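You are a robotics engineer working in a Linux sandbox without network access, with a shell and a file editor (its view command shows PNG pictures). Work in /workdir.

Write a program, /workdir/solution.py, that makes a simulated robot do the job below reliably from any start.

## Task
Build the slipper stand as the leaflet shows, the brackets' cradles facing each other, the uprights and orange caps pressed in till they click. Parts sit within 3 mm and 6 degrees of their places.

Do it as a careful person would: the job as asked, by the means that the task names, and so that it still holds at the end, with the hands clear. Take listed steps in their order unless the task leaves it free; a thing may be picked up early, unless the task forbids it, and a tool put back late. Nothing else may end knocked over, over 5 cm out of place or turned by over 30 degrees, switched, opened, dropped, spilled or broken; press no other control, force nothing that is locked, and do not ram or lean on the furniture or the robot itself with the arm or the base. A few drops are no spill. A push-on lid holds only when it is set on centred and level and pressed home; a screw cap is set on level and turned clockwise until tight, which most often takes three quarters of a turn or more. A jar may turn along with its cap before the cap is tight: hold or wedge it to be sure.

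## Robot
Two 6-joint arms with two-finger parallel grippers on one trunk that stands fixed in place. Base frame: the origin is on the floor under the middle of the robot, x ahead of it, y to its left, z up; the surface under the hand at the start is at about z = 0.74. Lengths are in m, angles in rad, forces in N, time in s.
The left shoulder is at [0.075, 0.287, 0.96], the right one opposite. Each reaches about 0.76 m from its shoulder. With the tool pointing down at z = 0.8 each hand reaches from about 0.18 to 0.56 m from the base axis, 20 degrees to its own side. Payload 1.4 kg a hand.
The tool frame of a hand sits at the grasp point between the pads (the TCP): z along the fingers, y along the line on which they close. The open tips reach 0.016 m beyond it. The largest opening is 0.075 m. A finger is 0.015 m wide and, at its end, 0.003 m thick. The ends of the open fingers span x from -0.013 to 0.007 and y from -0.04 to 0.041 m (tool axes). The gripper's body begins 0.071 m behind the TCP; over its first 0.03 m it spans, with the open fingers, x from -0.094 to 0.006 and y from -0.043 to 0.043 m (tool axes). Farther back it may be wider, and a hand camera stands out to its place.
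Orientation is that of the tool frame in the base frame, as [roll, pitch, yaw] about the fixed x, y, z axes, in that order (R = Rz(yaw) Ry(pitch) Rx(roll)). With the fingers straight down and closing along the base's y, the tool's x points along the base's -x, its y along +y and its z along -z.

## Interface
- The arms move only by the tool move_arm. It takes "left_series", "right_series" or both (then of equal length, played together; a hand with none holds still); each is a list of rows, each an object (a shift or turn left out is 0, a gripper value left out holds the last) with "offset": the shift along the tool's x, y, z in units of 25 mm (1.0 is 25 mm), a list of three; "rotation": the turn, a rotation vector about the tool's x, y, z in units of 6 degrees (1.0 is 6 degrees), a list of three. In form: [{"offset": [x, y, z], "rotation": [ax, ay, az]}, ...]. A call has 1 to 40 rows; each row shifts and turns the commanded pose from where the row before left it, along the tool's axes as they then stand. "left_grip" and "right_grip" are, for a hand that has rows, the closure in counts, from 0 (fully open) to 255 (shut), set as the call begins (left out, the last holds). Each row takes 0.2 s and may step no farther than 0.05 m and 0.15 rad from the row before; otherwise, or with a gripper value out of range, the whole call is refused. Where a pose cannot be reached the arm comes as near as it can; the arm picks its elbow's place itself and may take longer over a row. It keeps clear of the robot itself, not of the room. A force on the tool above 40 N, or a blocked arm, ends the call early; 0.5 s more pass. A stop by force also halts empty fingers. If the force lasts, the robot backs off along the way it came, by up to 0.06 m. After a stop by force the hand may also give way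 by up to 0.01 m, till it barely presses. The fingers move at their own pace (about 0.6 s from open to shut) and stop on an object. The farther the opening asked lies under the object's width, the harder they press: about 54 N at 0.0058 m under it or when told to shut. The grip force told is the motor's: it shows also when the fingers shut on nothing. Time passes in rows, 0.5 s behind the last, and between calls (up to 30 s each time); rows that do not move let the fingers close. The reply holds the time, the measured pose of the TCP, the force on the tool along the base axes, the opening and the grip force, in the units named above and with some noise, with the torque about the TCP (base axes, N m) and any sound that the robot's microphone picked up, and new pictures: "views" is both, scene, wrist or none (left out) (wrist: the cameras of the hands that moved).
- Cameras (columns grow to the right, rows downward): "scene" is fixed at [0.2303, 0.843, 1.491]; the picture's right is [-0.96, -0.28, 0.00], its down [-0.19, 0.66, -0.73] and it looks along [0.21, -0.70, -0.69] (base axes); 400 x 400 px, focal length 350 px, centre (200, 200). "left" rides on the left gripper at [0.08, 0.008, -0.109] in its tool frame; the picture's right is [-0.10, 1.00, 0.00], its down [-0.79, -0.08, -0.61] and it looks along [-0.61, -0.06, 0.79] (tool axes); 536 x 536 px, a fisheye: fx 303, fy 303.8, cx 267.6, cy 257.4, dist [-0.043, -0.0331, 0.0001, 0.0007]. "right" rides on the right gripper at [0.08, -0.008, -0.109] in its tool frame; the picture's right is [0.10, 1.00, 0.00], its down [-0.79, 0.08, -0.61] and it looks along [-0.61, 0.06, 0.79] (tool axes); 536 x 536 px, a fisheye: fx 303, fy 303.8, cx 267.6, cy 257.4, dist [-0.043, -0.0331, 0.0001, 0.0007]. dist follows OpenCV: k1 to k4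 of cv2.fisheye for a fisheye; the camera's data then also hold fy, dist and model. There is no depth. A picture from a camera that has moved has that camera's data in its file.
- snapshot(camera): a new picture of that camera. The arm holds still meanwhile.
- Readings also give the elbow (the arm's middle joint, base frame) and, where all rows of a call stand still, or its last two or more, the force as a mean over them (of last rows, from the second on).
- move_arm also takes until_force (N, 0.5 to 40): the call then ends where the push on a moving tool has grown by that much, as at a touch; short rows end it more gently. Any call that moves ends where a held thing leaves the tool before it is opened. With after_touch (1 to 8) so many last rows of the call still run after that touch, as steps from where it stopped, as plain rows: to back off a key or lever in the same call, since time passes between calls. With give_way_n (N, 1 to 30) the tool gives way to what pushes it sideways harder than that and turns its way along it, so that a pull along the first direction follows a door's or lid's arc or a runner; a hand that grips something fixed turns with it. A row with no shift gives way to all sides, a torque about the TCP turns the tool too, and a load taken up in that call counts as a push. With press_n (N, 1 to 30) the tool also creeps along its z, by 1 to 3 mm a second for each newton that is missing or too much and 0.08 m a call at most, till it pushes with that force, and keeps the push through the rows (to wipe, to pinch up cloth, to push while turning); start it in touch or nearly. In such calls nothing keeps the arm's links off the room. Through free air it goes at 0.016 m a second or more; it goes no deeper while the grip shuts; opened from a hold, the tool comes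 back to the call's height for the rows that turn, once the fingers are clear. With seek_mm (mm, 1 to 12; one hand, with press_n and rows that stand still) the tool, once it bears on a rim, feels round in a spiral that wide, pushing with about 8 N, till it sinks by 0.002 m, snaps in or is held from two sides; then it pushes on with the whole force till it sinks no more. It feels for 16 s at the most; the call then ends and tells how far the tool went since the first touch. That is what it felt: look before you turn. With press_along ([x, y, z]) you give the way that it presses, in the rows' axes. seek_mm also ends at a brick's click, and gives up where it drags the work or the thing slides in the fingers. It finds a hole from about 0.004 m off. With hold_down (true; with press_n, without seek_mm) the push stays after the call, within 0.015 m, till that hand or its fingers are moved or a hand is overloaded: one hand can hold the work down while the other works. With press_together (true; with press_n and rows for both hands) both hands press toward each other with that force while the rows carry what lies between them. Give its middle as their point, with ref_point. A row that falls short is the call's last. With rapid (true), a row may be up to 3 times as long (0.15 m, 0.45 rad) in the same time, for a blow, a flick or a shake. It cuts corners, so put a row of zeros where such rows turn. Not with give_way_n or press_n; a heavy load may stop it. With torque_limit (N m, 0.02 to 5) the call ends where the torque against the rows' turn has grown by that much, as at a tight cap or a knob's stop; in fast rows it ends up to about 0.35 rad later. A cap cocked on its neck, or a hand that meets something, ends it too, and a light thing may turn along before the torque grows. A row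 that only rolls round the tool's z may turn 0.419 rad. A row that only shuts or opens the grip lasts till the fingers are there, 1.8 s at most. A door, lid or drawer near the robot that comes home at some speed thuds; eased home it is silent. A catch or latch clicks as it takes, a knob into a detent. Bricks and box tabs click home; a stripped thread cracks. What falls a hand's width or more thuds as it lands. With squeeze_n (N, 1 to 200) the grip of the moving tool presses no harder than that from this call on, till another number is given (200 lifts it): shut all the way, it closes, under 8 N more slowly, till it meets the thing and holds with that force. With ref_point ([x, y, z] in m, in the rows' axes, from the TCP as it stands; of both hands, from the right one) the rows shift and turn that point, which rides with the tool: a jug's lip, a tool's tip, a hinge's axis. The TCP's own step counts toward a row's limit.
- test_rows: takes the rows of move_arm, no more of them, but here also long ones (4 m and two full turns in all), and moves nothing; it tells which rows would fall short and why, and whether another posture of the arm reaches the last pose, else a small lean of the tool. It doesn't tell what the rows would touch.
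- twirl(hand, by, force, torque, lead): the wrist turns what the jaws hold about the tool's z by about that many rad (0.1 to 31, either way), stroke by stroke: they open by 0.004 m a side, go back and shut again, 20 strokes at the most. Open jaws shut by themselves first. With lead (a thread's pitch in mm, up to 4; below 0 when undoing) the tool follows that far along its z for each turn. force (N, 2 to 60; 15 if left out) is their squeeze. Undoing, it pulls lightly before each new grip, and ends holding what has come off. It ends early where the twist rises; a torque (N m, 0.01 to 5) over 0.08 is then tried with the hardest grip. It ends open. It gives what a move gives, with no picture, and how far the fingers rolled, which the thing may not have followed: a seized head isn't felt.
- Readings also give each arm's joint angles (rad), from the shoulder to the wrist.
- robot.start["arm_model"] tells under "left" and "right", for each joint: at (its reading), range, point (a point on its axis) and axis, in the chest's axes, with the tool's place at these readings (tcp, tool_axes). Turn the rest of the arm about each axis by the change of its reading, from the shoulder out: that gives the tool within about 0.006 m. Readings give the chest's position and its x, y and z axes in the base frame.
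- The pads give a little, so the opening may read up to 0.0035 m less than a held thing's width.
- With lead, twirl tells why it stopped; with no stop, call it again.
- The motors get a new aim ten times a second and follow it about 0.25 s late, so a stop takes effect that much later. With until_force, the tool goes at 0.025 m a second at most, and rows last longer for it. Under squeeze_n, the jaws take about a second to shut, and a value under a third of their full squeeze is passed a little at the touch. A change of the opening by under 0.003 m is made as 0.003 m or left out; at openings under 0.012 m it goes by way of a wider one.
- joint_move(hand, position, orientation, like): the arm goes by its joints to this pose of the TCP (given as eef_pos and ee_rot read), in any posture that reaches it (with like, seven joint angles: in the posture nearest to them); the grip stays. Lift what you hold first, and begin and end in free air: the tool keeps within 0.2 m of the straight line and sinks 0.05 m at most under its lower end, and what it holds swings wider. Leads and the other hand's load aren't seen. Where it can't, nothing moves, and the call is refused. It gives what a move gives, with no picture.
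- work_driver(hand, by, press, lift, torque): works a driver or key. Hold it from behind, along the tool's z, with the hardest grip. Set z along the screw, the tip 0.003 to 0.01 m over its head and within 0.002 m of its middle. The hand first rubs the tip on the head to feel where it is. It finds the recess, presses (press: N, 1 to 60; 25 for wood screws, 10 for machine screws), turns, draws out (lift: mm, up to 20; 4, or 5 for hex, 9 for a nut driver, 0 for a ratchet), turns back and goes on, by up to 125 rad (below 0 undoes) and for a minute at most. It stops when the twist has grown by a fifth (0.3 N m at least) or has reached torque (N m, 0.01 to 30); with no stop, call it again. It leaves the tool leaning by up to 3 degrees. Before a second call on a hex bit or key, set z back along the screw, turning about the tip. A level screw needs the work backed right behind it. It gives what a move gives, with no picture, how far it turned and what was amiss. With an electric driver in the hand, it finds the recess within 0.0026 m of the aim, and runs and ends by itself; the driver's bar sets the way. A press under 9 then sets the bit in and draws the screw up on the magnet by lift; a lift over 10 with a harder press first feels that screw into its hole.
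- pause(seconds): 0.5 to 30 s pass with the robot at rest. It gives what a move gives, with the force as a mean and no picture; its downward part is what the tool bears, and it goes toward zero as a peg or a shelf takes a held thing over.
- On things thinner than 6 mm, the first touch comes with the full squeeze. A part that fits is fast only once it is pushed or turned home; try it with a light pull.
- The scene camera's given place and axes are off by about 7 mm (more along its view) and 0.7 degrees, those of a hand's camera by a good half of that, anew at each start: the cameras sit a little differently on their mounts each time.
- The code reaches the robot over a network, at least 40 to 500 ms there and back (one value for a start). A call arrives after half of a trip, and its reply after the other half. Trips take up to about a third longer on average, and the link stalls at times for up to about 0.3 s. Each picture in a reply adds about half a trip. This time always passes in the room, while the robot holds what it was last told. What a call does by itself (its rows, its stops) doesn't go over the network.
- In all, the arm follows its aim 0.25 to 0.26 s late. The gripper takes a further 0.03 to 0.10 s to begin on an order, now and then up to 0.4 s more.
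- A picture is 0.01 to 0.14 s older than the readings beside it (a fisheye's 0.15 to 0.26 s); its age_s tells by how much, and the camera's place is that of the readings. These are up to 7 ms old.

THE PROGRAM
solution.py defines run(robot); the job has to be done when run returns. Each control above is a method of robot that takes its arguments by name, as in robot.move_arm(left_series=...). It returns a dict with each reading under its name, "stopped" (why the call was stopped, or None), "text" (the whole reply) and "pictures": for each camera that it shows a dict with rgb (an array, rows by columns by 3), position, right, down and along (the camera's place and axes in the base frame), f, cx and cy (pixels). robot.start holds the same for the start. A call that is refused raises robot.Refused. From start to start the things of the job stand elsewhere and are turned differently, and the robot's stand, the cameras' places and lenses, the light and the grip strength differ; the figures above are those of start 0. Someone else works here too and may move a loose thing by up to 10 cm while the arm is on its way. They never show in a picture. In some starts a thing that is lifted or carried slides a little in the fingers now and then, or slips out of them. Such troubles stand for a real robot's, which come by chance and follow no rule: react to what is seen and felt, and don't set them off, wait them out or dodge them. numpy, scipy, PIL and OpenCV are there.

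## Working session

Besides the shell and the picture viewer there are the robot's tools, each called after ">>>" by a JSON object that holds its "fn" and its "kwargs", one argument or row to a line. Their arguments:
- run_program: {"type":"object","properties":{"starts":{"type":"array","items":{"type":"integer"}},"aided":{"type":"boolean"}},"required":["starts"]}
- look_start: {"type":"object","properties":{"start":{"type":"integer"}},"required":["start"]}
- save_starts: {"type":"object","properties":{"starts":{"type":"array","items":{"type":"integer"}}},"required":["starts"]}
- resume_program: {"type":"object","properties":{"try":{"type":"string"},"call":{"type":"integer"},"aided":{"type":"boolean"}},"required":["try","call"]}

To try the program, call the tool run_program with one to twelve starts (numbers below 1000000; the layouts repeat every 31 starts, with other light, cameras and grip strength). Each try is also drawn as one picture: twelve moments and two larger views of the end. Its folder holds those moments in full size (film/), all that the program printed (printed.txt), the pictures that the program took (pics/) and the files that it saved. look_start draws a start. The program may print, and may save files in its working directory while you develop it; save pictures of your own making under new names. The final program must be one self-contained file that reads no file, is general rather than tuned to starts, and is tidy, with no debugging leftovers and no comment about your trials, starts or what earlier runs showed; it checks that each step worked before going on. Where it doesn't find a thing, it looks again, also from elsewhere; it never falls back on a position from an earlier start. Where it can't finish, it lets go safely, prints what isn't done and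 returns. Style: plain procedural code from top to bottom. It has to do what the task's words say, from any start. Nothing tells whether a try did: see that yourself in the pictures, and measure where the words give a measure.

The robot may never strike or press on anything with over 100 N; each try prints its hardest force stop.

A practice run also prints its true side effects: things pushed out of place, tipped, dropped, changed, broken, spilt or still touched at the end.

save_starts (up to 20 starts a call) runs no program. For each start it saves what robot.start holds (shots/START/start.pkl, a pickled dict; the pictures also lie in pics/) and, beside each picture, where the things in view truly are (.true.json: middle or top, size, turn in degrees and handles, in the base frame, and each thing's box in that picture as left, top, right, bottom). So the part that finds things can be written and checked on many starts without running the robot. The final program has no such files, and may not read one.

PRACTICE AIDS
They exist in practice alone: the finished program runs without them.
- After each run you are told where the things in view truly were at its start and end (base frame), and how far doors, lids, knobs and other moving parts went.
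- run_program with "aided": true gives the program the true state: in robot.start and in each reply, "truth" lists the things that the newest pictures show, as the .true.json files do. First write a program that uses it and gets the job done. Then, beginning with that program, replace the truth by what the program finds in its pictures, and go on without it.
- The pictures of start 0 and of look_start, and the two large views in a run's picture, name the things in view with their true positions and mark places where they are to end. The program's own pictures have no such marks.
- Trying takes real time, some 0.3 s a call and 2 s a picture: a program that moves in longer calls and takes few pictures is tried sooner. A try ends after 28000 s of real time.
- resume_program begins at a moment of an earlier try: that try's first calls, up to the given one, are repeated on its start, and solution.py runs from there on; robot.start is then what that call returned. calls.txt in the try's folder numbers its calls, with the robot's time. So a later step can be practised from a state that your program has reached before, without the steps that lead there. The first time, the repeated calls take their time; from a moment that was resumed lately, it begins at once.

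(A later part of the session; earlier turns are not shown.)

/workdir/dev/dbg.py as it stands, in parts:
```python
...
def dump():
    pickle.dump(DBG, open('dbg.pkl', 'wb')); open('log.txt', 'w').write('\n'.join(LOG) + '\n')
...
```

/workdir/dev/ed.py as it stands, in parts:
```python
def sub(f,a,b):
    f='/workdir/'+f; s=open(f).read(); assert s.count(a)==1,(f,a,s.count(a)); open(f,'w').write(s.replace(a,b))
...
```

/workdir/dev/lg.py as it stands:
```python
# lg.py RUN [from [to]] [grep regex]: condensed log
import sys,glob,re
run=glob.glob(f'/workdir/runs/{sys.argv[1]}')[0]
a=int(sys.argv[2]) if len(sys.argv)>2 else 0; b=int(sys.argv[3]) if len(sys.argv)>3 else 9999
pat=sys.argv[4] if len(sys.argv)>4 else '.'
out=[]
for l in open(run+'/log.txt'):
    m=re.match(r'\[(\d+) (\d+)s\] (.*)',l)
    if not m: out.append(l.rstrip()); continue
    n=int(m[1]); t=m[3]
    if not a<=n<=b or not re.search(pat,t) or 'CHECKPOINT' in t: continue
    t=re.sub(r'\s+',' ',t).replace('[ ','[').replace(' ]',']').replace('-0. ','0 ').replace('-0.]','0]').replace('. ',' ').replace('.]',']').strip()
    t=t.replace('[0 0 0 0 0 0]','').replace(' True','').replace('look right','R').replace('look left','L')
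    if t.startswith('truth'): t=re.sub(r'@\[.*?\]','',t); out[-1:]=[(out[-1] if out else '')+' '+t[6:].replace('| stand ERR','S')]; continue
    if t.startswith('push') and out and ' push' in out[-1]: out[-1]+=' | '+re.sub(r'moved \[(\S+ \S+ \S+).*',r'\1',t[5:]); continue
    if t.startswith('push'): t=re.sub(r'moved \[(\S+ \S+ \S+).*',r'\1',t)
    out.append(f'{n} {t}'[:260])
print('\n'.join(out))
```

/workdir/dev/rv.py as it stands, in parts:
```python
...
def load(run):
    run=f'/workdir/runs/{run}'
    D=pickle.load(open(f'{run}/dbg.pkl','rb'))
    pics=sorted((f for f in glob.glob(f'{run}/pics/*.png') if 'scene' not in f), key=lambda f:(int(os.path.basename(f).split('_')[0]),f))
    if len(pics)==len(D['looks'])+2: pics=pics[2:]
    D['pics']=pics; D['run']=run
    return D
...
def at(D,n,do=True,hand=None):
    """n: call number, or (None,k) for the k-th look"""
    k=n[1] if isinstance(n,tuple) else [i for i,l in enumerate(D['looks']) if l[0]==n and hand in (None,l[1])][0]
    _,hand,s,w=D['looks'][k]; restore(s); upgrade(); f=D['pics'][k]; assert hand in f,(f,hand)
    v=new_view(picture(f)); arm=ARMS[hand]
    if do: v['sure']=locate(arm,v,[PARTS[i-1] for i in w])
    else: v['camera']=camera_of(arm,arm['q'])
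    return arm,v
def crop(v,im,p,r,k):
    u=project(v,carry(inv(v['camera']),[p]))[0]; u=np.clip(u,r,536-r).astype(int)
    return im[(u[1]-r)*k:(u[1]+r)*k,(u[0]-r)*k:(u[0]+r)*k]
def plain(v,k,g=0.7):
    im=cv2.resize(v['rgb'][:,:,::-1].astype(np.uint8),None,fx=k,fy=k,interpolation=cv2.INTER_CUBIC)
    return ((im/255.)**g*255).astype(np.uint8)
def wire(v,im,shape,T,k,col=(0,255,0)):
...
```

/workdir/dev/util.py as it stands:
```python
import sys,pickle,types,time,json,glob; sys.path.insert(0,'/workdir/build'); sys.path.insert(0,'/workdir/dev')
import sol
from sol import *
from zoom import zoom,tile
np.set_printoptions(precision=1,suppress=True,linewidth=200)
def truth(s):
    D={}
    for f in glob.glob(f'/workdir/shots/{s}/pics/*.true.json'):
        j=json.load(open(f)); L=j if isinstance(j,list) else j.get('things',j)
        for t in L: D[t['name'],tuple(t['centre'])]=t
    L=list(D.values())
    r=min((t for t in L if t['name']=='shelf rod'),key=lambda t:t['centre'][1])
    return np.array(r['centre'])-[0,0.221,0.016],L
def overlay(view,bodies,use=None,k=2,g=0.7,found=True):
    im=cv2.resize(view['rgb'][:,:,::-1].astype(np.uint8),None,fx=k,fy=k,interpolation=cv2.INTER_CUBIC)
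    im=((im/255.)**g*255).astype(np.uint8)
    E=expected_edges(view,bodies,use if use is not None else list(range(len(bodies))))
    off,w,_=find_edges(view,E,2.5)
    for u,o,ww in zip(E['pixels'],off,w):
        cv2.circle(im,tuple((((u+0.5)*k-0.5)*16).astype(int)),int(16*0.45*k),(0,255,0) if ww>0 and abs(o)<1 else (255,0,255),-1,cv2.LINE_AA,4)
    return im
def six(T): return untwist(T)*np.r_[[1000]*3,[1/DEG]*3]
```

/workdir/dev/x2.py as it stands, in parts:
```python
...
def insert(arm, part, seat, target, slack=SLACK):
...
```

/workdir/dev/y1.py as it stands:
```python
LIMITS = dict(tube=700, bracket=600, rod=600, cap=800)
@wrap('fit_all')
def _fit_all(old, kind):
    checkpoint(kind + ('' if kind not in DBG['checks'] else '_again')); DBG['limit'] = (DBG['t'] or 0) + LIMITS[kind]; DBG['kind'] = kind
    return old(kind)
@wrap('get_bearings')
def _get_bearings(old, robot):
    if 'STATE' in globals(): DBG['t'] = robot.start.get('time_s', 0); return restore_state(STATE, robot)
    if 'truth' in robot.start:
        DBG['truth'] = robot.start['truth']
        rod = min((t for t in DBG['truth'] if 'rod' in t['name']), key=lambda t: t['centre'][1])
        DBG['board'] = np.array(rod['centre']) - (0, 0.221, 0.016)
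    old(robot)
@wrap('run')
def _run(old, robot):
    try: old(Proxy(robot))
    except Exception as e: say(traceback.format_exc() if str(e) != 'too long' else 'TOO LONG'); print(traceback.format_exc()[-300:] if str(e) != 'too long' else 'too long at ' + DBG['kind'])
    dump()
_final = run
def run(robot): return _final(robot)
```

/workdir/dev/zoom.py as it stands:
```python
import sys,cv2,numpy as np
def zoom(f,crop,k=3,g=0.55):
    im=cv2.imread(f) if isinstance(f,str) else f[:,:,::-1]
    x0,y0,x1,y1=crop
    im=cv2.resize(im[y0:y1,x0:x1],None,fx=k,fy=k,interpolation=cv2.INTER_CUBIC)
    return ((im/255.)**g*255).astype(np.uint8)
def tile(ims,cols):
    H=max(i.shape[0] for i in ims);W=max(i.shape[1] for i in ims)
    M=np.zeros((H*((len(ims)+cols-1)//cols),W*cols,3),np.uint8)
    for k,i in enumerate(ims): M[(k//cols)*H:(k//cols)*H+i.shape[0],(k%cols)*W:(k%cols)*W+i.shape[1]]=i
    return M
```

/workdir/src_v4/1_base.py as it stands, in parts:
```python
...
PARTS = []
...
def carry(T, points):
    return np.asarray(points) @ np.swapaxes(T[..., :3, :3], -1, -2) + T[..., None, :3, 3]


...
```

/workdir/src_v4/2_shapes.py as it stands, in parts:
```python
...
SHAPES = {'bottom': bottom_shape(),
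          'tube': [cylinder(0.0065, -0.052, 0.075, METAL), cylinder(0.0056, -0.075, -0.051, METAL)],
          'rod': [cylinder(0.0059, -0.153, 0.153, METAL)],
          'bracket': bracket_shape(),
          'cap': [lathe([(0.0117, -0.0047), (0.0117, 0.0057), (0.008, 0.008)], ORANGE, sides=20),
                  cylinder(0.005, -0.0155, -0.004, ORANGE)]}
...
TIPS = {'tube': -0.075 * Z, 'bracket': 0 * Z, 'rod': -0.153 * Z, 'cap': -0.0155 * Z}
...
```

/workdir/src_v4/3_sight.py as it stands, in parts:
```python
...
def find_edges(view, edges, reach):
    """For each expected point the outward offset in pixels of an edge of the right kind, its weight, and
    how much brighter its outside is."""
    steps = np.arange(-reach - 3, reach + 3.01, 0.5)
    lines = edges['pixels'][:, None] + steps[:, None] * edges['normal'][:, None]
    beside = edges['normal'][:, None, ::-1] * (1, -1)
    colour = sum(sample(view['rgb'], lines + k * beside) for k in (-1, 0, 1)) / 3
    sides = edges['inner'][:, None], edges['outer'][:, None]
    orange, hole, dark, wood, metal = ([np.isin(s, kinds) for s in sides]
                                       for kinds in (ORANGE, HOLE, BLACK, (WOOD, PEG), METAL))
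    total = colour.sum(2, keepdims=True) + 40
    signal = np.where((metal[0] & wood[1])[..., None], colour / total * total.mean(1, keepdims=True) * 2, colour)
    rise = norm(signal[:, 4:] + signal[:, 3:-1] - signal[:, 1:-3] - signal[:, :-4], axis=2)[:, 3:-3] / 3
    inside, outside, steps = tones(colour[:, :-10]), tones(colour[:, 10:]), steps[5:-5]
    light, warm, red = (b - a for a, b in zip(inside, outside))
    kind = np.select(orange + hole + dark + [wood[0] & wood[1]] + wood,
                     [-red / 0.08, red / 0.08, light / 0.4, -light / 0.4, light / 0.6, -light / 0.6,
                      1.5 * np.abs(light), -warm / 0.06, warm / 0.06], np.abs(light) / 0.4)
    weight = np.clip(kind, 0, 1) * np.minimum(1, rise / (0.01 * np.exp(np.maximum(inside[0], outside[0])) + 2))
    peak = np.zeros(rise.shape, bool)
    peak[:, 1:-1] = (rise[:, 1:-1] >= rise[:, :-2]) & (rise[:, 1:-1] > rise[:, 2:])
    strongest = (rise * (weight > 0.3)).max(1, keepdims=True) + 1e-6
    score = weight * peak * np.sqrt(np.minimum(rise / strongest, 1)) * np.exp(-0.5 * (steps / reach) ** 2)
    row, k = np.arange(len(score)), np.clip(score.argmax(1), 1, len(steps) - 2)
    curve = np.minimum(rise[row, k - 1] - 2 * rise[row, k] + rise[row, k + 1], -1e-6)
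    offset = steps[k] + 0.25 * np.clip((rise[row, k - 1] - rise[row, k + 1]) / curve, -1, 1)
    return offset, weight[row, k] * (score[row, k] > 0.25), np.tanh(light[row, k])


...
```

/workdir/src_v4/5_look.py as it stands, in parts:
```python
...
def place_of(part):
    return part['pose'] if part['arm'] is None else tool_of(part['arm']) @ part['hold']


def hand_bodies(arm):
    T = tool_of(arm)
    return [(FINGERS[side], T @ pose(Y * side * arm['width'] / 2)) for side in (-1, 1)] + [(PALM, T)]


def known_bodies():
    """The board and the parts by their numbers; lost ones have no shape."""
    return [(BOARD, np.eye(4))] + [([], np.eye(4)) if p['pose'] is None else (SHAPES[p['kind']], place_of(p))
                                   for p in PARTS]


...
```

```bash
cd /workdir && cat > dev/tz.py <<'E'
import sys; sys.path.insert(0,'/workdir/dev')
from rv import *
D=load(sys.argv[1]); num=int(sys.argv[2]); ims=[]
for n in map(int,sys.argv[3:]):
    arm,v=at(D,n); B=known_bodies(); p=PARTS[num-1]
    c=place_of(p)[:3,3]
    print(n,p['kind'],p['seen'],(place_of(p)[:3,3]*1000).round(1),(place_of(p)[:3,2]*57.3).round(1))
    ims.append(np.vstack([crop(v,plain(v,3,1),c,70,3),crop(v,overlay(v,B+hand_bodies(arm),list(range(len(B))),3),c,70,3)]))
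cv2.imwrite('/workdir/v/a.png',np.hstack(ims))
E
python dev/lg.py 016_start15 90 110; python dev/tz.py 016_start15 3 97 99 175 177
```

```text
90 push 0 5 0.3 3.1
90 PUT
91 push 0 0.3 -0.4 0
94 R 0.93 jump [0.5 -0.4 0.1] stand [0.1 0.4 -0.1] | tube4 50/65 [0.3 1 0.1 -0.2 0 -0.1] tube4 ERR[-1.1 -0.3 0.1] y-23.0 t0 S[0 -0.7 0]
94 MOVED tube4 clicked fresh
94 PLAN tube3 right cost 10.9 grasp [0 -1 -12 -105 -125 -19] to [125 -150 101 0 0 -160] final cpu 1
96 travel right 12s miss [2.4 0.2 3.4] q [-32 40 85 66 -19 48] w 0.0281
97 R 0.74 jump [3.2 -0.7 -0.8] stand [0 0 0] | tube3 10/36  tube3 ERR[0 0 0] y-90.0 t0 S[0 -0.7 0]
97 PICK False w 0.0281
97 MOVED tube3
97 PLAN tube3 right cost 10.9 grasp [0 -1 -12 -105 -125 -19] to [125 -150 101 0 0 -160] final cpu 0
98 travel right 4s miss [0.4 -1 -3.3] q [-49 25 89 70 -12 52] w 0.0311
99 R 0.64 jump [-0.3 0.2 -0.3] stand [0 0 0]
100 travel right 4s miss [-0.6 -0.9 -2.1] q [-37 20 101 67 -20 53] w 0.0311
101 R 0.77 jump [1.4 -1.3 0.4] stand [0 0.1 0]
101 LOST tube3
101 PICK_OUT 2 cpu 1 tube3 None;
101 INSPECT tube3 [([122, -346, 75, 0, 0, -10, 0, -10, 0], 0), ([122, -347, 62, 0, 0, 10, 0, 10, 0], 0), ([115, -345, 75, -10, 0, 0, 0, 10, 0], 0)]
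102 travel right 6s miss [4.8 -1 1.9] q [-14 26 88 64 -4 38] w 0.0311
103 R 0.79 jump [0.6 0.3 0.5] stand [-0.1 0.2 0]
104 travel right 5s miss [19 -37.2 -0.9] q [-15 28 85 71 -10 -43] w 0.0302
105 R 0.64 jump [0.3 0.5 0.6] stand [-0.1 -0.1 0]
105 PICK_OUT 2 cpu 2 tube3 None;
106 travel right 11s miss [2 -1.7 -1.9] q [-40 42 71 72 -23 70] w 0.0311
107 R 0.62 jump [0.6 -0.2 -1] stand [0 0 0]
107 PICK_OUT 3 cpu 2 tube3 None;
108 travel right 9s miss [-1.1 1 0] q [-31 24 94 69 -6 10] w 0.0311
109 R 0.70 jump [1.3 -0.5 0.3] stand [0 0.1 0]
109 PICK_OUT 3 cpu 2 tube3 None;
110 travel right 10s miss [2.1 0.2 1.6] q [13 33 77 67 -4 -55] w 0.0311
  File "solution.py", line 1788, in _run
    try: old(Proxy(robot))
         ~~~^^^^^^^^^^^^^^
  File "solution.py", line 1623, in run
    while steps and fit_all(steps[0]):
                    ~~~~~~~^^^^^^^^^^
  File "solution.py", line 1777, in _fit_all
    return old(kind)
  File "solution.py", line 1574, in fit_all
    move = best_move(known, seats[0])
  File "solution.py", line 1721, in _best_move
    t = time.process_time(); m = old(parts, goal)
                                 ~~~^^^^^^^^^^^^^
  File "solution.py", line 1111, in best_move
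    best = min(best, next_move(move['part'], goal, half_way_seats(move['part'])), key=lambda m: m['cost'])
                                                   ~~~~~~~~~~~~~~^^^^^^^^^^^^^^
  File "solution.py", line 1066, in half_way_seats
    for rest, spots in zip(rests + [as_it_lies] * (kind != 'tube' or as_it_lies[2, 2] < 0.5), SPOTS):
                                   ~~~~~~~~~~~~~^~~~~~~~~~~~~~~~~~~~~~~~~~~~~~~~~~~~~~~~~~~~
TypeError: can't multiply sequence by non-int of type 'numpy.bool'

97 tube (np.int64(36), np.float64(10.0)) [  35. -405.   75.] [ 0.   0.  57.3]
99 tube (np.int64(36), np.float64(10.0)) [  35. -405.   75.] [ 0.   0.  57.3]
175 tube (np.int64(36), np.float64(10.0)) [  35.  -404.9   75. ] [ 0.1  0.  57.3]
177 tube (np.int64(36), np.float64(10.0)) [  35.  -404.9   75. ] [ 0.1  0.  57.3]
```

View /workdir/v/a.png

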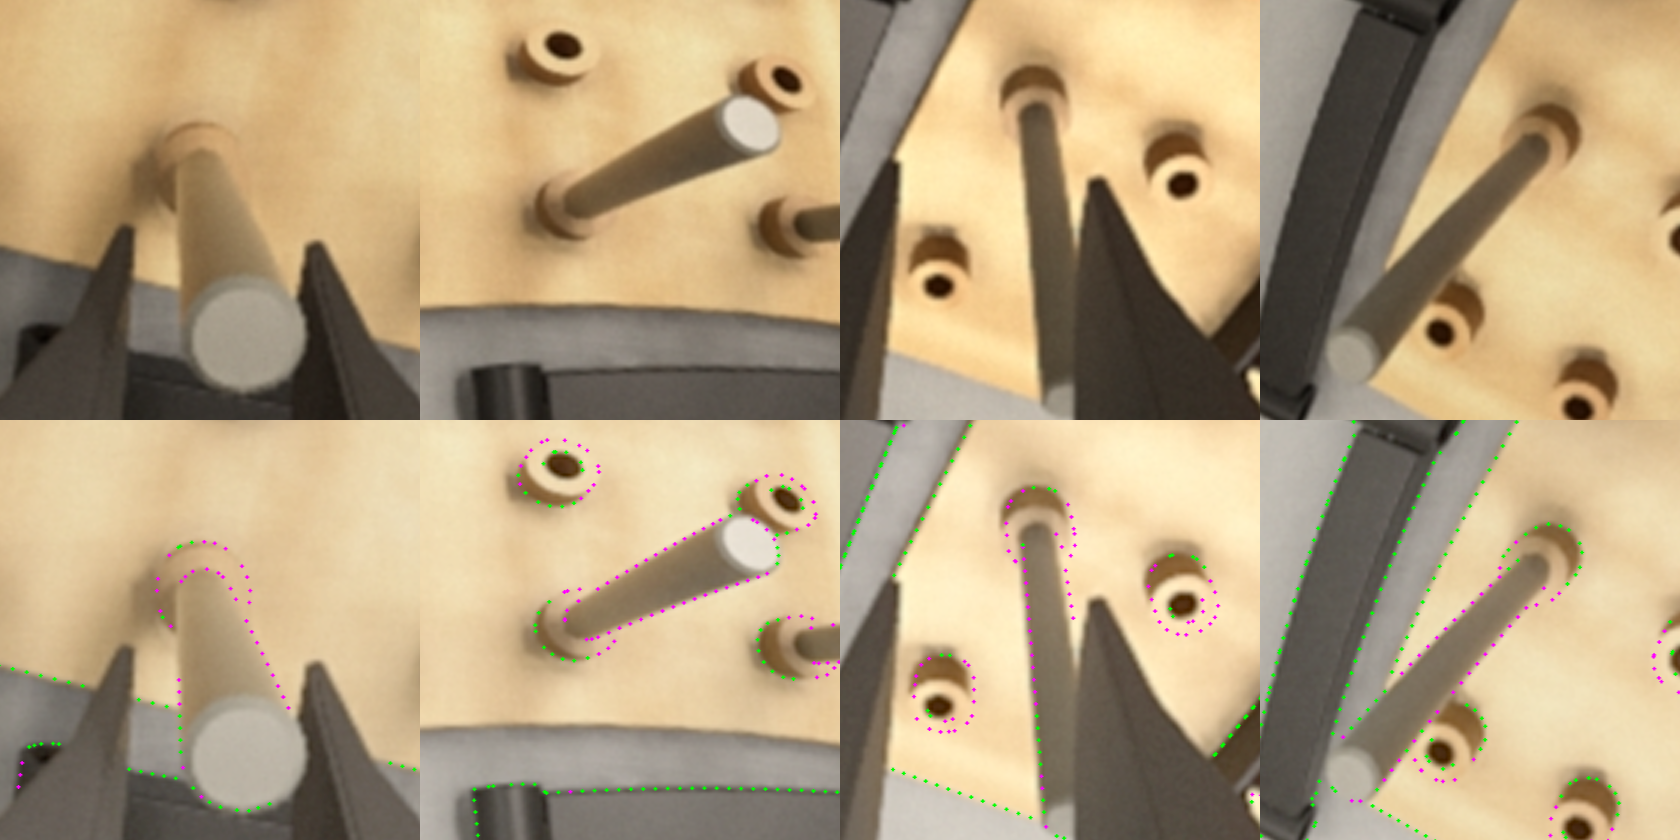

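```bash
cd /workdir && cat dev/util.py | head -40; cat dev/mk.sh; cat dev/ed.py; ls runs
```

```text
import sys,pickle,types,time,json,glob; sys.path.insert(0,'/workdir/build'); sys.path.insert(0,'/workdir/dev')
import sol
from sol import *
from zoom import zoom,tile
np.set_printoptions(precision=1,suppress=True,linewidth=200)
def truth(s):
    D={}
    for f in glob.glob(f'/workdir/shots/{s}/pics/*.true.json'):
        j=json.load(open(f)); L=j if isinstance(j,list) else j.get('things',j)
        for t in L: D[t['name'],tuple(t['centre'])]=t
    L=list(D.values())
    r=min((t for t in L if t['name']=='shelf rod'),key=lambda t:t['centre'][1])
    return np.array(r['centre'])-[0,0.221,0.016],L
def overlay(view,bodies,use=None,k=2,g=0.7,found=True):
    im=cv2.resize(view['rgb'][:,:,::-1].astype(np.uint8),None,fx=k,fy=k,interpolation=cv2.INTER_CUBIC)
    im=((im/255.)**g*255).astype(np.uint8)
    E=expected_edges(view,bodies,use if use is not None else list(range(len(bodies))))
    off,w,_=find_edges(view,E,2.5)
    for u,o,ww in zip(E['pixels'],off,w):
        cv2.circle(im,tuple((((u+0.5)*k-0.5)*16).astype(int)),int(16*0.45*k),(0,255,0) if ww>0 and abs(o)<1 else (255,0,255),-1,cv2.LINE_AA,4)
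    return im
def six(T): return untwist(T)*np.r_[[1000]*3,[1/DEG]*3]
#!/bin/bash
# usage: mk.sh [extra dev files] -> solution.py and build/sol.py
cd /workdir
cat src/*.py > build/sol.py
cat build/sol.py "$@" > solution.py
python -m py_compile solution.py && wc -l solution.py
def sub(f,a,b):
    f='/workdir/'+f; s=open(f).read(); assert s.count(a)==1,(f,a,s.count(a)); open(f,'w').write(s.replace(a,b))
def between(f,a,b,new):
    f='/workdir/'+f; s=open(f).read(); i=s.index(a); j=s.index(b,i) if b else len(s); open(f,'w').write(s[:i]+new+s[j:])
002_start1
004_start1
005_start11
006_start24
007_start1
008_start1
009_start0
009_start11
009_start12
009_start14
009_start15
009_start2
009_start22
009_start24
009_start26
009_start30
009_start8
009_start9
010_start1
010_start14
010_start27
010_start30
010_start8
011_start1
011_start11
011_start14
011_start27
011_start30
011_start8
012_start1
012_start11
012_start14
012_start27
012_start30
012_start8
013_start1
013_start11
013_start27
013_start8
014_start1
015_start1
016_start0
016_start1
016_start15
016_start2
016_start26
016_start4
```

```bash
cd /workdir && dev/mk.sh dev/dbg.py dev/log.py dev/y1.py && cat > dev/metal.py <<'E'
# compares edge finders for metal on saved looks
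import sys; sys.path.insert(0,'/workdir/dev')
from rv import *
import inspect as I
src=I.getsource(sol.find_edges)
def variant(a,b):
    s=src.replace("""    signal = np.where((metal[0] & wood[1])[..., None], colour / total * total.mean(1, keepdims=True) * 2, colour)
""","""    signal = np.where((metal[0] & wood[1])[..., None], colour / total * total.mean(1, keepdims=True) * 2 + %s * total / 3, colour)
"""%a)
    if b: s=s.replace("-warm / 0.06, warm / 0.06]","-warm / 0.06, np.maximum(warm / 0.06, np.minimum(light / %s, outside[1] / 0.08) * metal[0])]"%b)
    g=dict(sol.__dict__); exec(s,g); return g['find_edges']
V={'old':variant(0,0),'a0b.5':variant(0,.5),'a.3':variant(.3,.5),'a.6':variant(.6,.5),'a1':variant(1,.5)}
import pickle
out=[]
for run in sys.argv[1:]:
    D=load(run); ks=[]
    for k,(n,hand,s,w) in enumerate(D['looks']):
        a,P,_=pickle.loads(s)
        ps=[p for p in P if p['kind'] in('tube','rod') and p['pose'] is not None and (p['number'] in w or p['arm'] is not None)]
        if ps: ks.append((k,ps[0]['number']))
    for k,num in ks[::3]:
        row=[]
        for name,f in V.items():
            sol.find_edges=f
            arm,v=at(D,(None,k)); p=PARTS[num-1]
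            T=place_of(p); row.append((p['seen'][1]/max(p['seen'][0],1),v['share'],*(carry(T,[TIPS[p['kind']]])[0]*1000)))
        out.append((run,D['looks'][k][0],p['kind'],p['arm'] is not None,p['seen'][0],np.array(row)))
pickle.dump(out,open('/tmp/metal_%s.pkl'%sys.argv[1],'wb'))
E
(python dev/metal.py 016_start15 016_start0 013_start8 016_start4 & python dev/metal.py 016_start1 013_start11 013_start27 016_start2 016_start26; wait) 2>&1 | tail -5
cat > dev/metal2.py <<'E'
import pickle,glob,numpy as np
np.set_printoptions(precision=2,suppress=True,linewidth=200)
O=[r for f in glob.glob('/tmp/metal_*.pkl') for r in pickle.load(open(f,'rb')) if r[4]>12]
for key in sorted({(r[0],r[2],r[3]) for r in O}):
    A=np.array([r[5] for r in O if (r[0],r[2],r[3])==key])
    d=np.linalg.norm(A[:,:,2:]-A[:,:1,2:],axis=2)
    print(*key,len(A),'mean',A[:,:,0].mean(0),'min',A[:,:,0].min(0),'moved',np.median(d,0)[1:],d.max(0)[1:])
E
python dev/metal2.py
```

```text
1794 solution.py
013_start11 rod False 5 mean [0.94 0.94 0.96 0.95 0.94] min [0.91 0.91 0.9  0.87 0.88] moved [0.   0.06 0.13 0.21] [0.   0.1  0.22 0.31]
013_start11 rod True 5 mean [0.87 0.87 0.91 0.91 0.91] min [0.75 0.75 0.8  0.82 0.82] moved [0.   0.1  0.12 0.13] [0.01 0.34 0.41 0.41]
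013_start11 tube False 4 mean [0.89 0.95 0.97 0.97 0.97] min [0.8  0.92 0.94 0.94 0.94] moved [0.02 0.03 0.04 0.04] [0.04 0.07 0.07 0.07]
013_start11 tube True 4 mean [0.79 0.81 0.82 0.82 0.82] min [0.68 0.68 0.68 0.68 0.68] moved [0.03 0.13 0.18 0.21] [1.13 1.9  1.72 1.77]
013_start27 rod False 5 mean [0.94 0.94 0.96 0.95 0.95] min [0.9  0.9  0.92 0.89 0.89] moved [0.   0.07 0.18 0.26] [0.   0.26 0.29 0.37]
013_start27 rod True 5 mean [0.91 0.91 0.93 0.93 0.94] min [0.86 0.86 0.89 0.89 0.89] moved [0.   0.04 0.06 0.06] [0.01 0.27 0.26 0.29]
013_start27 tube False 4 mean [0.88 0.9  0.94 0.95 0.96] min [0.73 0.73 0.75 0.82 0.84] moved [0.   0.06 0.06 0.07] [0.01 0.1  0.11 0.12]
013_start27 tube True 4 mean [0.72 0.72 0.71 0.69 0.68] min [0.53 0.53 0.53 0.53 0.53] moved [0.   0.18 0.28 0.33] [1.05 1.44 0.46 0.52]
013_start8 rod False 4 mean [0.9  0.9  0.94 0.94 0.94] min [0.87 0.87 0.92 0.93 0.93] moved [0.   0.1  0.2  0.26] [0.01 0.18 0.35 0.51]
013_start8 rod True 5 mean [0.92 0.92 0.93 0.93 0.94] min [0.77 0.77 0.79 0.79 0.79] moved [0.02 0.06 0.08 0.09] [0.02 0.15 0.19 0.29]
013_start8 tube False 4 mean [0.89 0.93 0.93 0.94 0.93] min [0.86 0.9  0.89 0.91 0.91] moved [0.06 0.07 0.07 0.08] [0.08 0.21 0.23 0.24]
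013_start8 tube True 4 mean [0.85 0.85 0.85 0.86 0.84] min [0.76 0.76 0.8  0.8  0.8 ] moved [0.   0.18 0.19 0.31] [0.06 0.31 0.42 0.8 ]
016_start0 rod False 3 mean [0.88 0.88 0.92 0.92 0.9 ] min [0.81 0.8  0.84 0.86 0.86] moved [0.01 0.07 0.16 0.19] [0.02 0.09 0.17 0.27]
016_start0 rod True 6 mean [0.9  0.9  0.97 0.97 0.96] min [0.85 0.84 0.94 0.94 0.94] moved [0.   0.06 0.09 0.13] [0.01 0.32 0.4  0.4 ]
016_start0 tube False 5 mean [0.86 0.89 0.92 0.93 0.92] min [0.84 0.83 0.86 0.86 0.86] moved [0.01 0.15 0.23 0.28] [0.1  0.53 1.23 1.32]
016_start0 tube True 5 mean [0.8  0.82 0.86 0.88 0.86] min [0.74 0.75 0.79 0.81 0.79] moved [0.07 0.09 0.19 0.3 ] [1.66 1.99 0.68 0.71]
016_start1 tube False 1 mean [0.94 1.   0.97 0.97 0.97] min [0.94 1.   0.97 0.97 0.97] moved [0.02 0.05 0.07 0.07] [0.02 0.05 0.07 0.07]
016_start1 tube True 6 mean [0.53 0.53 0.51 0.51 0.49] min [0.38 0.38 0.38 0.38 0.38] moved [0.03 1.49 1.56 1.41] [1.45 1.95 2.78 2.26]
016_start15 tube False 4 mean [0.7  0.86 0.94 0.95 0.93] min [0.28 0.5  0.79 0.82 0.76] moved [0.01 0.02 0.04 0.05] [0.07 0.03 0.05 0.09]
016_start15 tube True 3 mean [0.77 0.8  0.84 0.83 0.83] min [0.68 0.78 0.77 0.75 0.77] moved [0.02 0.4  0.39 0.39] [0.43 1.92 7.66 1.13]
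016_start2 tube False 4 mean [0.91 0.96 0.97 0.91 0.91] min [0.83 0.93 0.95 0.72 0.72] moved [0.04 0.06 0.07 0.07] [0.09 0.11 0.12 0.13]
016_start2 tube True 3 mean [0.82 0.83 0.85 0.87 0.86] min [0.76 0.79 0.82 0.82 0.82] moved [0.01 0.11 0.15 0.18] [0.05 0.19 0.73 0.75]
```

```bash
cd /workdir && python - <<'E'
import sys; sys.path.insert(0,'dev')
from ed import *
sub('src/3_sight.py',"""    signal = np.where((metal[0] & wood[1])[..., None], colour / total * total.mean(1, keepdims=True) * 2, colour)
""","""    tint = colour / total * total.mean(1, keepdims=True) * 2 + 0.13 * total
    signal = np.where((metal[0] & wood[1])[..., None], tint, colour)
""")
sub('src/3_sight.py',"""    kind = np.select(orange""","""    on_wood = np.maximum(warm / 0.06, np.minimum(light / 0.5, outside[1] / 0.08) * metal[0])
    kind = np.select(orange""")
sub('src/3_sight.py',"-warm / 0.06, warm / 0.06]","-warm / 0.06, on_wood]")
E
dev/mk.sh dev/dbg.py dev/log.py dev/y1.py; python dev/lg.py 016_start2 0 999 'PLAN|MOVED|PUT|PICK|LOST|INSPECT|TEXT|SURVEY|SEARCH|RESYNC|TOO' | cut -c1-230
```

```text
1796 solution.py
16 PICK_OUT 3 cpu 18 bracket10 [35, -275, 0, 0, 0, 10, 0, -10, 0]; bracket11 [-178, -350, -1, -1, 1, 10, -10, -1, -1]; cap12 [-92, -372, 16, 0, 0, 10, 0, 10, 0]; cap13 [-22, -395, 16, 0, 0, 10, 0, 10, 0]; cap14 [-37, -318, 15, 0, 
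16 PLAN tube2 left cost 14.1 grasp [-1 2 2 56 120 -26] to [125 150 101 0 0 50] final cpu 1
32 PICK w 0.0122
52 TEXT move_arm heard: snap
53 PUT
57 MOVED tube2 clicked fresh
57 PLAN tube3 right cost 14.0 grasp [-2 0 2 0 130 0] to [-61 152 101 0 0 59] final cpu 1
69 PICK w 0.0122
89 TEXT move_arm heard: snap
90 PUT
94 MOVED tube3 clicked fresh
94 PLAN tube5 right cost 11.9 grasp [-1 0 33 -13 150 4] to [126 -151 101 0 0 19] final cpu 0
105 PICK w 0.012
123 TEXT move_arm heard: snap
124 PUT
128 MOVED tube5 clicked fresh
128 PLAN tube4 right cost 11.3 grasp [0 -1 -12 -116 -116 -21] to [-64 -148 101 0 0 49] final cpu 0
137 PICK w 0.012
157 TEXT move_arm heard: snap
158 PUT
162 MOVED tube4 clicked fresh
168 SURVEY tube tube2 3/5 tube3 0/0 tube4 17/39 tube5 24/35 tube2 18/30 tube3 23/33 tube4 0/0 tube5 30/40
168 PLAN bracket10 right cost 13.2 grasp [27 -2 19 -177 0 31] to [30 -149 156 0 0 179] final cpu 0
173 INSPECT bracket10 [([35, -275, 1, 0, 0, 10, 0, -10, 0], (213.0)), ([35, -271, 1, 0, -1, 10, 0, 10, 1], (5.6)), ([35, -275, 19, 0, 0, 10, 0, -10, 0], 0)] ERR[0.1 -0.5 0.8]@[35 -274 20] y90.0 t0
173 PLAN bracket10 right cost 13.1 grasp [27 -2 19 -177 0 31] to [30 -149 156 0 0 179] final cpu 0
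184 PICK w 0.0213
202 PUT
206 MOVED bracket10 fresh
206 PLAN bracket11 right cost 26.6 grasp [-50 -2 19 -180 0 0] to [-143 -90 0 0 0 -85] cpu 4
210 LOST bracket11
210 PICK_OUT 2 cpu 7 bracket11 None;
210 INSPECT bracket11 [([36, 170, 175, 0, -10, 0, 0, 0, 10], 0), ([35, 132, 175, 0, 10, 0, 0, 0, 10], 0), ([35, 151, 194, 0, 0, -10, 0, -10, 0], 0)]
214 PICK_OUT 2 cpu 6 bracket11 [-179, -350, -3, 0, 0, 10, -10, -1, 0];
214 SEARCH
214 PLAN bracket11 left cost 26.6 grasp [95 -2 51 -122 -122 -11] to [-128 -6 0 0 0 -73] cpu 4
218 LOST bracket11
218 PICK_OUT 2 cpu 7 bracket11 None;
218 INSPECT bracket11 [([35, 151, 175, 0, 0, 10, 0, 10, 0], 0)]
222 PICK_OUT 2 cpu 8 bracket11 [-179, -350, -3, 0, 1, 10, -10, -1, 0];
222 SEARCH
222 PLAN bracket11 right cost 26.4 grasp [-95 -2 51 -122 -122 -11] to [-133 85 0 0 0 76] cpu 5
226 LOST bracket11
226 PICK_OUT 2 cpu 6 bracket11 None;
226 INSPECT bracket11 [([35, 170, 175, 0, -10, 0, 0, 0, 10], 0), ([35, 132, 175, 0, 10, 0, 0, 0, 10], 0), ([35, 151, 194, 0, 0, -10, 0, -10, 0], 0)]
230 PICK_OUT 2 cpu 5 bracket11 None;
232 PICK_OUT 3 cpu 7 bracket11 [-161, -356, 5, -10, -1, 1, 1, 0, 10];
232 SEARCH
232 PLAN bracket11 left cost inf grasp [-46 -2 16 0 -120 0] to [-161 -356 5 68 -59 -69] cpu 2
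236 LOST bracket11
236 PICK_OUT 2 cpu 5 bracket11 None;
236 INSPECT bracket11 [([36, 170, 175, 0, -10, 0, 0, 0, 10], 0), ([35, 132, 175, 0, 10, 0, 0, 0, 10], 0), ([35, 151, 194, 0, 0, -10, 0, -10, 0], 0)]
240 PICK_OUT 2 cpu 6 bracket11 [-179, -351, -2, 0, 0, 10, -10, -1, 0];
240 SEARCH
240 PLAN bracket11 left cost 26.3 grasp [95 -2 51 -122 -122 -11] to [-128 -6 0 0 0 -73] cpu 3
244 LOST bracket11
244 PICK_OUT 2 cpu 5 bracket11 None;
244 INSPECT bracket11 [([34, 170, 175, 0, -10, 0, 0, 0, 10], 0), ([34, 132, 175, 0, 10, 0, 0, 0, 10], 0), ([34, 151, 194, 0, 0, -10, 0, -10, 0], 0)]
248 PICK_OUT 2 cpu 5 bracket11 [-194, -354, 22, 10, 1, -2, 2, 1, 10];
248 SEARCH
248 PLAN bracket11 right cost 57.1 grasp [24 8 18 -11 122 -122] to [84 -229 13 87 -25 -25] cpu 3
252 INSPECT bracket11 [([-179, -349, -5, -1, 1, 10, -10, -1, -1], (25.7)), ([-180, -348, 37, 1, -1, -10, -10, -1, -1], (15.9)), ([-176, -338, 45, 0, -1, -10, 10, 1, 0], (3.7))] ERR[2.2 1.1 -0.5]@[-182 -349 16] y8.0 t13
252 PLAN bracket11 right cost 26.8 grasp [-95 -4 50 -116 -116 -21] to [-133 85 0 0 0 76] cpu 3
254 PICK False w 0.0382
254 MOVED bracket11
254 PLAN bracket11 right cost 26.8 grasp [-95 -4 50 -116 -116 -21] to [-133 85 0 0 0 76] cpu 3
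258 LOST bracket11
258 PICK_OUT 2 cpu 5 bracket11 None;
258 INSPECT bracket11 [([34, 151, 175, 0, 0, 10, 0, 10, 0], 0)]
262 PICK_OUT 2 cpu 5 bracket11 None;
264 PICK_OUT 3 cpu 8 bracket11 None;
266 PICK_OUT 3 cpu 8 bracket11 [-179, -350, -3, -1, 1, 10, -10, -1, 0];
266 SEARCH
266 PLAN bracket11 right cost 26.5 grasp [-95 -2 51 -122 -122 -11] to [-133 85 0 0 0 76] cpu 3
270 LOST bracket11
270 PICK_OUT 2 cpu 5 bracket11 None;
270 INSPECT bracket11 [([34, 170, 175, 0, -10, 0, 0, 0, 10], 0), ([34, 132, 175, 0, 10, 0, 0, 0, 10], 0), ([34, 151, 194, 0, 0, -10, 0, -10, 0], 0)]
274 PICK_OUT 2 cpu 5 bracket11 [-179, -350, -4, 0, 1, 10, -10, -1, 0];
274 SEARCH
274 PLAN bracket11 right cost 26.5 grasp [-95 -2 51 -122 -122 -11] to [-133 85 0 0 0 76] cpu 3
278 LOST bracket11
278 PICK_OUT 2 cpu 5 bracket11 None;
278 INSPECT bracket11 [([34, 170, 175, 0, -10, 0, 0, 0, 10], 0), ([34, 132, 175, 0, 10, 0, 0, 0, 10], 0), ([34, 151, 194, 0, 0, -10, 0, -10, 0], 0)]
282 PICK_OUT 2 cpu 5 bracket11 [-178, -351, 0, 0, 0, 10, -10, -1, 0];
282 SEARCH
282 PLAN bracket11 right cost 26.2 grasp [0 -2 19 -180 0 0] to [-136 -65 0 0 0 -78] cpu 3
286 LOST bracket11
286 PICK_OUT 2 cpu 5 bracket11 None;
286 INSPECT bracket11 [([35, 170, 175, 0, -10, 0, 0, 0, 10], 0), ([34, 132, 175, 0, 10, 0, 0, 0, 10], 0), ([34, 151, 194, 0, 0, -10, 0, -10, 0], 0)]
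290 PICK_OUT 2 cpu 5 bracket11 [-161, -347, 12, -10, -1, 2, 2, 0, 10];
290 SEARCH
290 PLAN bracket11 right cost 57.6 grasp [24 8 18 -11 122 -122] to [84 -229 13 87 -25 -25] cpu 3
294 LOST bracket11
294 PICK_OUT 2 cpu 5 bracket11 None;
294 INSPECT bracket11 [([34, 152, 175, 0, 0, 10, 0, 10, 0], 0)]
298 PICK_OUT 2 cpu 5 bracket11 [-179, -351, -4, -1, 1, 10, -10, -1, 0];
298 SEARCH
```

```bash
cd /workdir && python dev/tz.py 016_start2 11 208 250 252 254; python - <<'E'
import sys; sys.path.insert(0,'dev')
from util import *
for s in (2,12):
    b,L=truth(s)
    for t in L:
        if 'bracket' in t['name']: print(s,t, (np.array(t['centre'])-b)*1000)
E
```

```text
208 bracket (0, 0) [-178.2 -349.8   -1.2] [-4.2  3.1 57.1]
250 bracket (0, 0) [-194.  -353.9   21.6] [ 55.6   6.2 -12.3]
252 bracket (0, 0) [-194.  -353.9   21.6] [ 55.6   6.2 -12.3]
254 bracket (np.int64(203), np.float64(97.0)) [-176.8 -348.4   -4.7] [-4.6  3.6 57. ]
2 {'name': 'side bracket', 'centre': [0.238, -0.239, 0.768], 'size': [0.025, 0.214, 0.04], 'yaw': 8.0, 'tilt': 14, 'foot_top_z': [0.739, 0.796], 'box': [-38, 180, -5, 226]} [-182. -349.   16.]
2 {'name': 'side bracket', 'centre': [0.455, -0.164, 0.772], 'size': [0.025, 0.214, 0.04], 'yaw': 90.0, 'tilt': 0, 'foot_top_z': [0.752, 0.792], 'box': [-8, 237, 44, 330]} [  35. -274.   20.]
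12 {'name': 'side bracket', 'centre': [0.305, -0.229, 0.77], 'size': [0.025, 0.214, 0.04], 'yaw': -13.0, 'tilt': 10, 'foot_top_z': [0.744, 0.796], 'box': [-38, 185, 0, 230]} [-165. -289.   18.]
12 {'name': 'side bracket', 'centre': [0.41, -0.314, 0.77], 'size': [0.025, 0.214, 0.04], 'yaw': -7.0, 'tilt': 1, 'foot_top_z': [0.748, 0.792], 'box': [-39, 239, -5, 267]} [ -60. -374.   18.]
```

View /workdir/v/a.png

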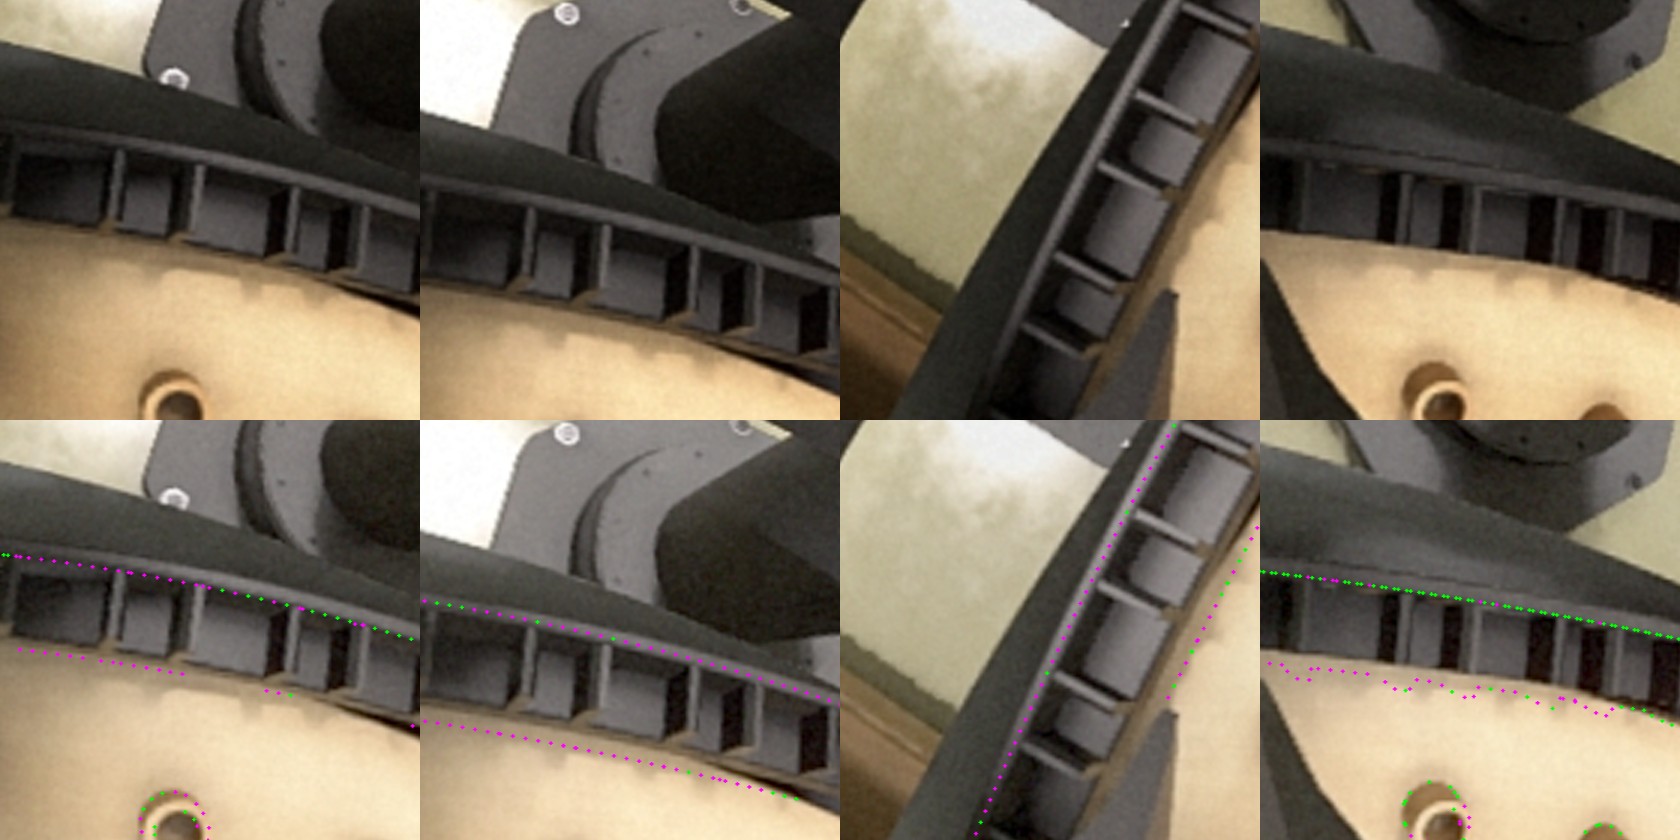

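```bash
cd /workdir && python dev/lg.py 016_start2 168 206 '^look' | cut -c1-150; cat > dev/bz.py <<'E'
import sys; sys.path.insert(0,'/workdir/dev')
from rv import *
D=load(sys.argv[1]); num=int(sys.argv[2]); ims=[]; r=int(sys.argv[3]); k=int(sys.argv[4])
for a in sys.argv[5:]:
    n,x=a.split(':'); arm,v=at(D,int(n)); p=PARTS[num-1]; T=place_of(p)
    c=carry(T,[(int(x)/1000,0,0.02)])[0]
    ims.append(np.vstack([crop(v,plain(v,k,.55),c,r,k),crop(v,wire(v,plain(v,k,.55),SHAPES['bracket'],T,k),c,r,k)]))
cv2.imwrite('/workdir/v/a.png',np.hstack(ims))
E
python dev/bz.py 016_start2 10 55 5 173:30 175:30 175:-70
```

```text
168 L 0.96 jump [1 -1.6 0.2] stand [0 -0.1 0]
171 R 0.75 jump [-0.1 0.8 -0.6] stand [-0.1 0.1 0]
173 R 0.73 jump [0.3 0.9 0.1] stand [0.1 0 0]
175 R 0.76 jump [0.4 0.7 0] stand [0 0.1 0] | bracket10 173/186 [-0.5 0 0.1 0.2 0.2 -0.1]
177 R 0.73 jump [-0.2 -0.1 -0.3] stand [-0.1 0.1 0] | bracket10 179/199 [-0.2 0.3 0 0.1 0 0.1]
185 R 0.75 jump [0.4 0.3 0.5] stand [0 0 0] | bracket10 130/138 [-0.5 0.1 -0.6 -0.2 0 0.1]
187 R 0.83 jump [0.1 -0.8 0.1] stand [0 0 0] | bracket10 103/109 [0 0 0 0.1 0 0]
189 R 0.84 jump [-0.2 0.5 0.3] stand [0.1 -0.1 0] | bracket10 100/107 [-0.1 0 -0.2 0 -0.1 0]
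202 R 0.85 jump [0.2 0.1 -0.1] stand [0 0 0] | bracket10 99/106 [-0.6 0 0 -0.1 -1.9 0]
206 R 0.90 jump [0.1 0 -0.2] stand [0.1 -0.1 0] | bracket10 164/179 [0.2 0.2 1 -0.1 0.2 -0.1]
```

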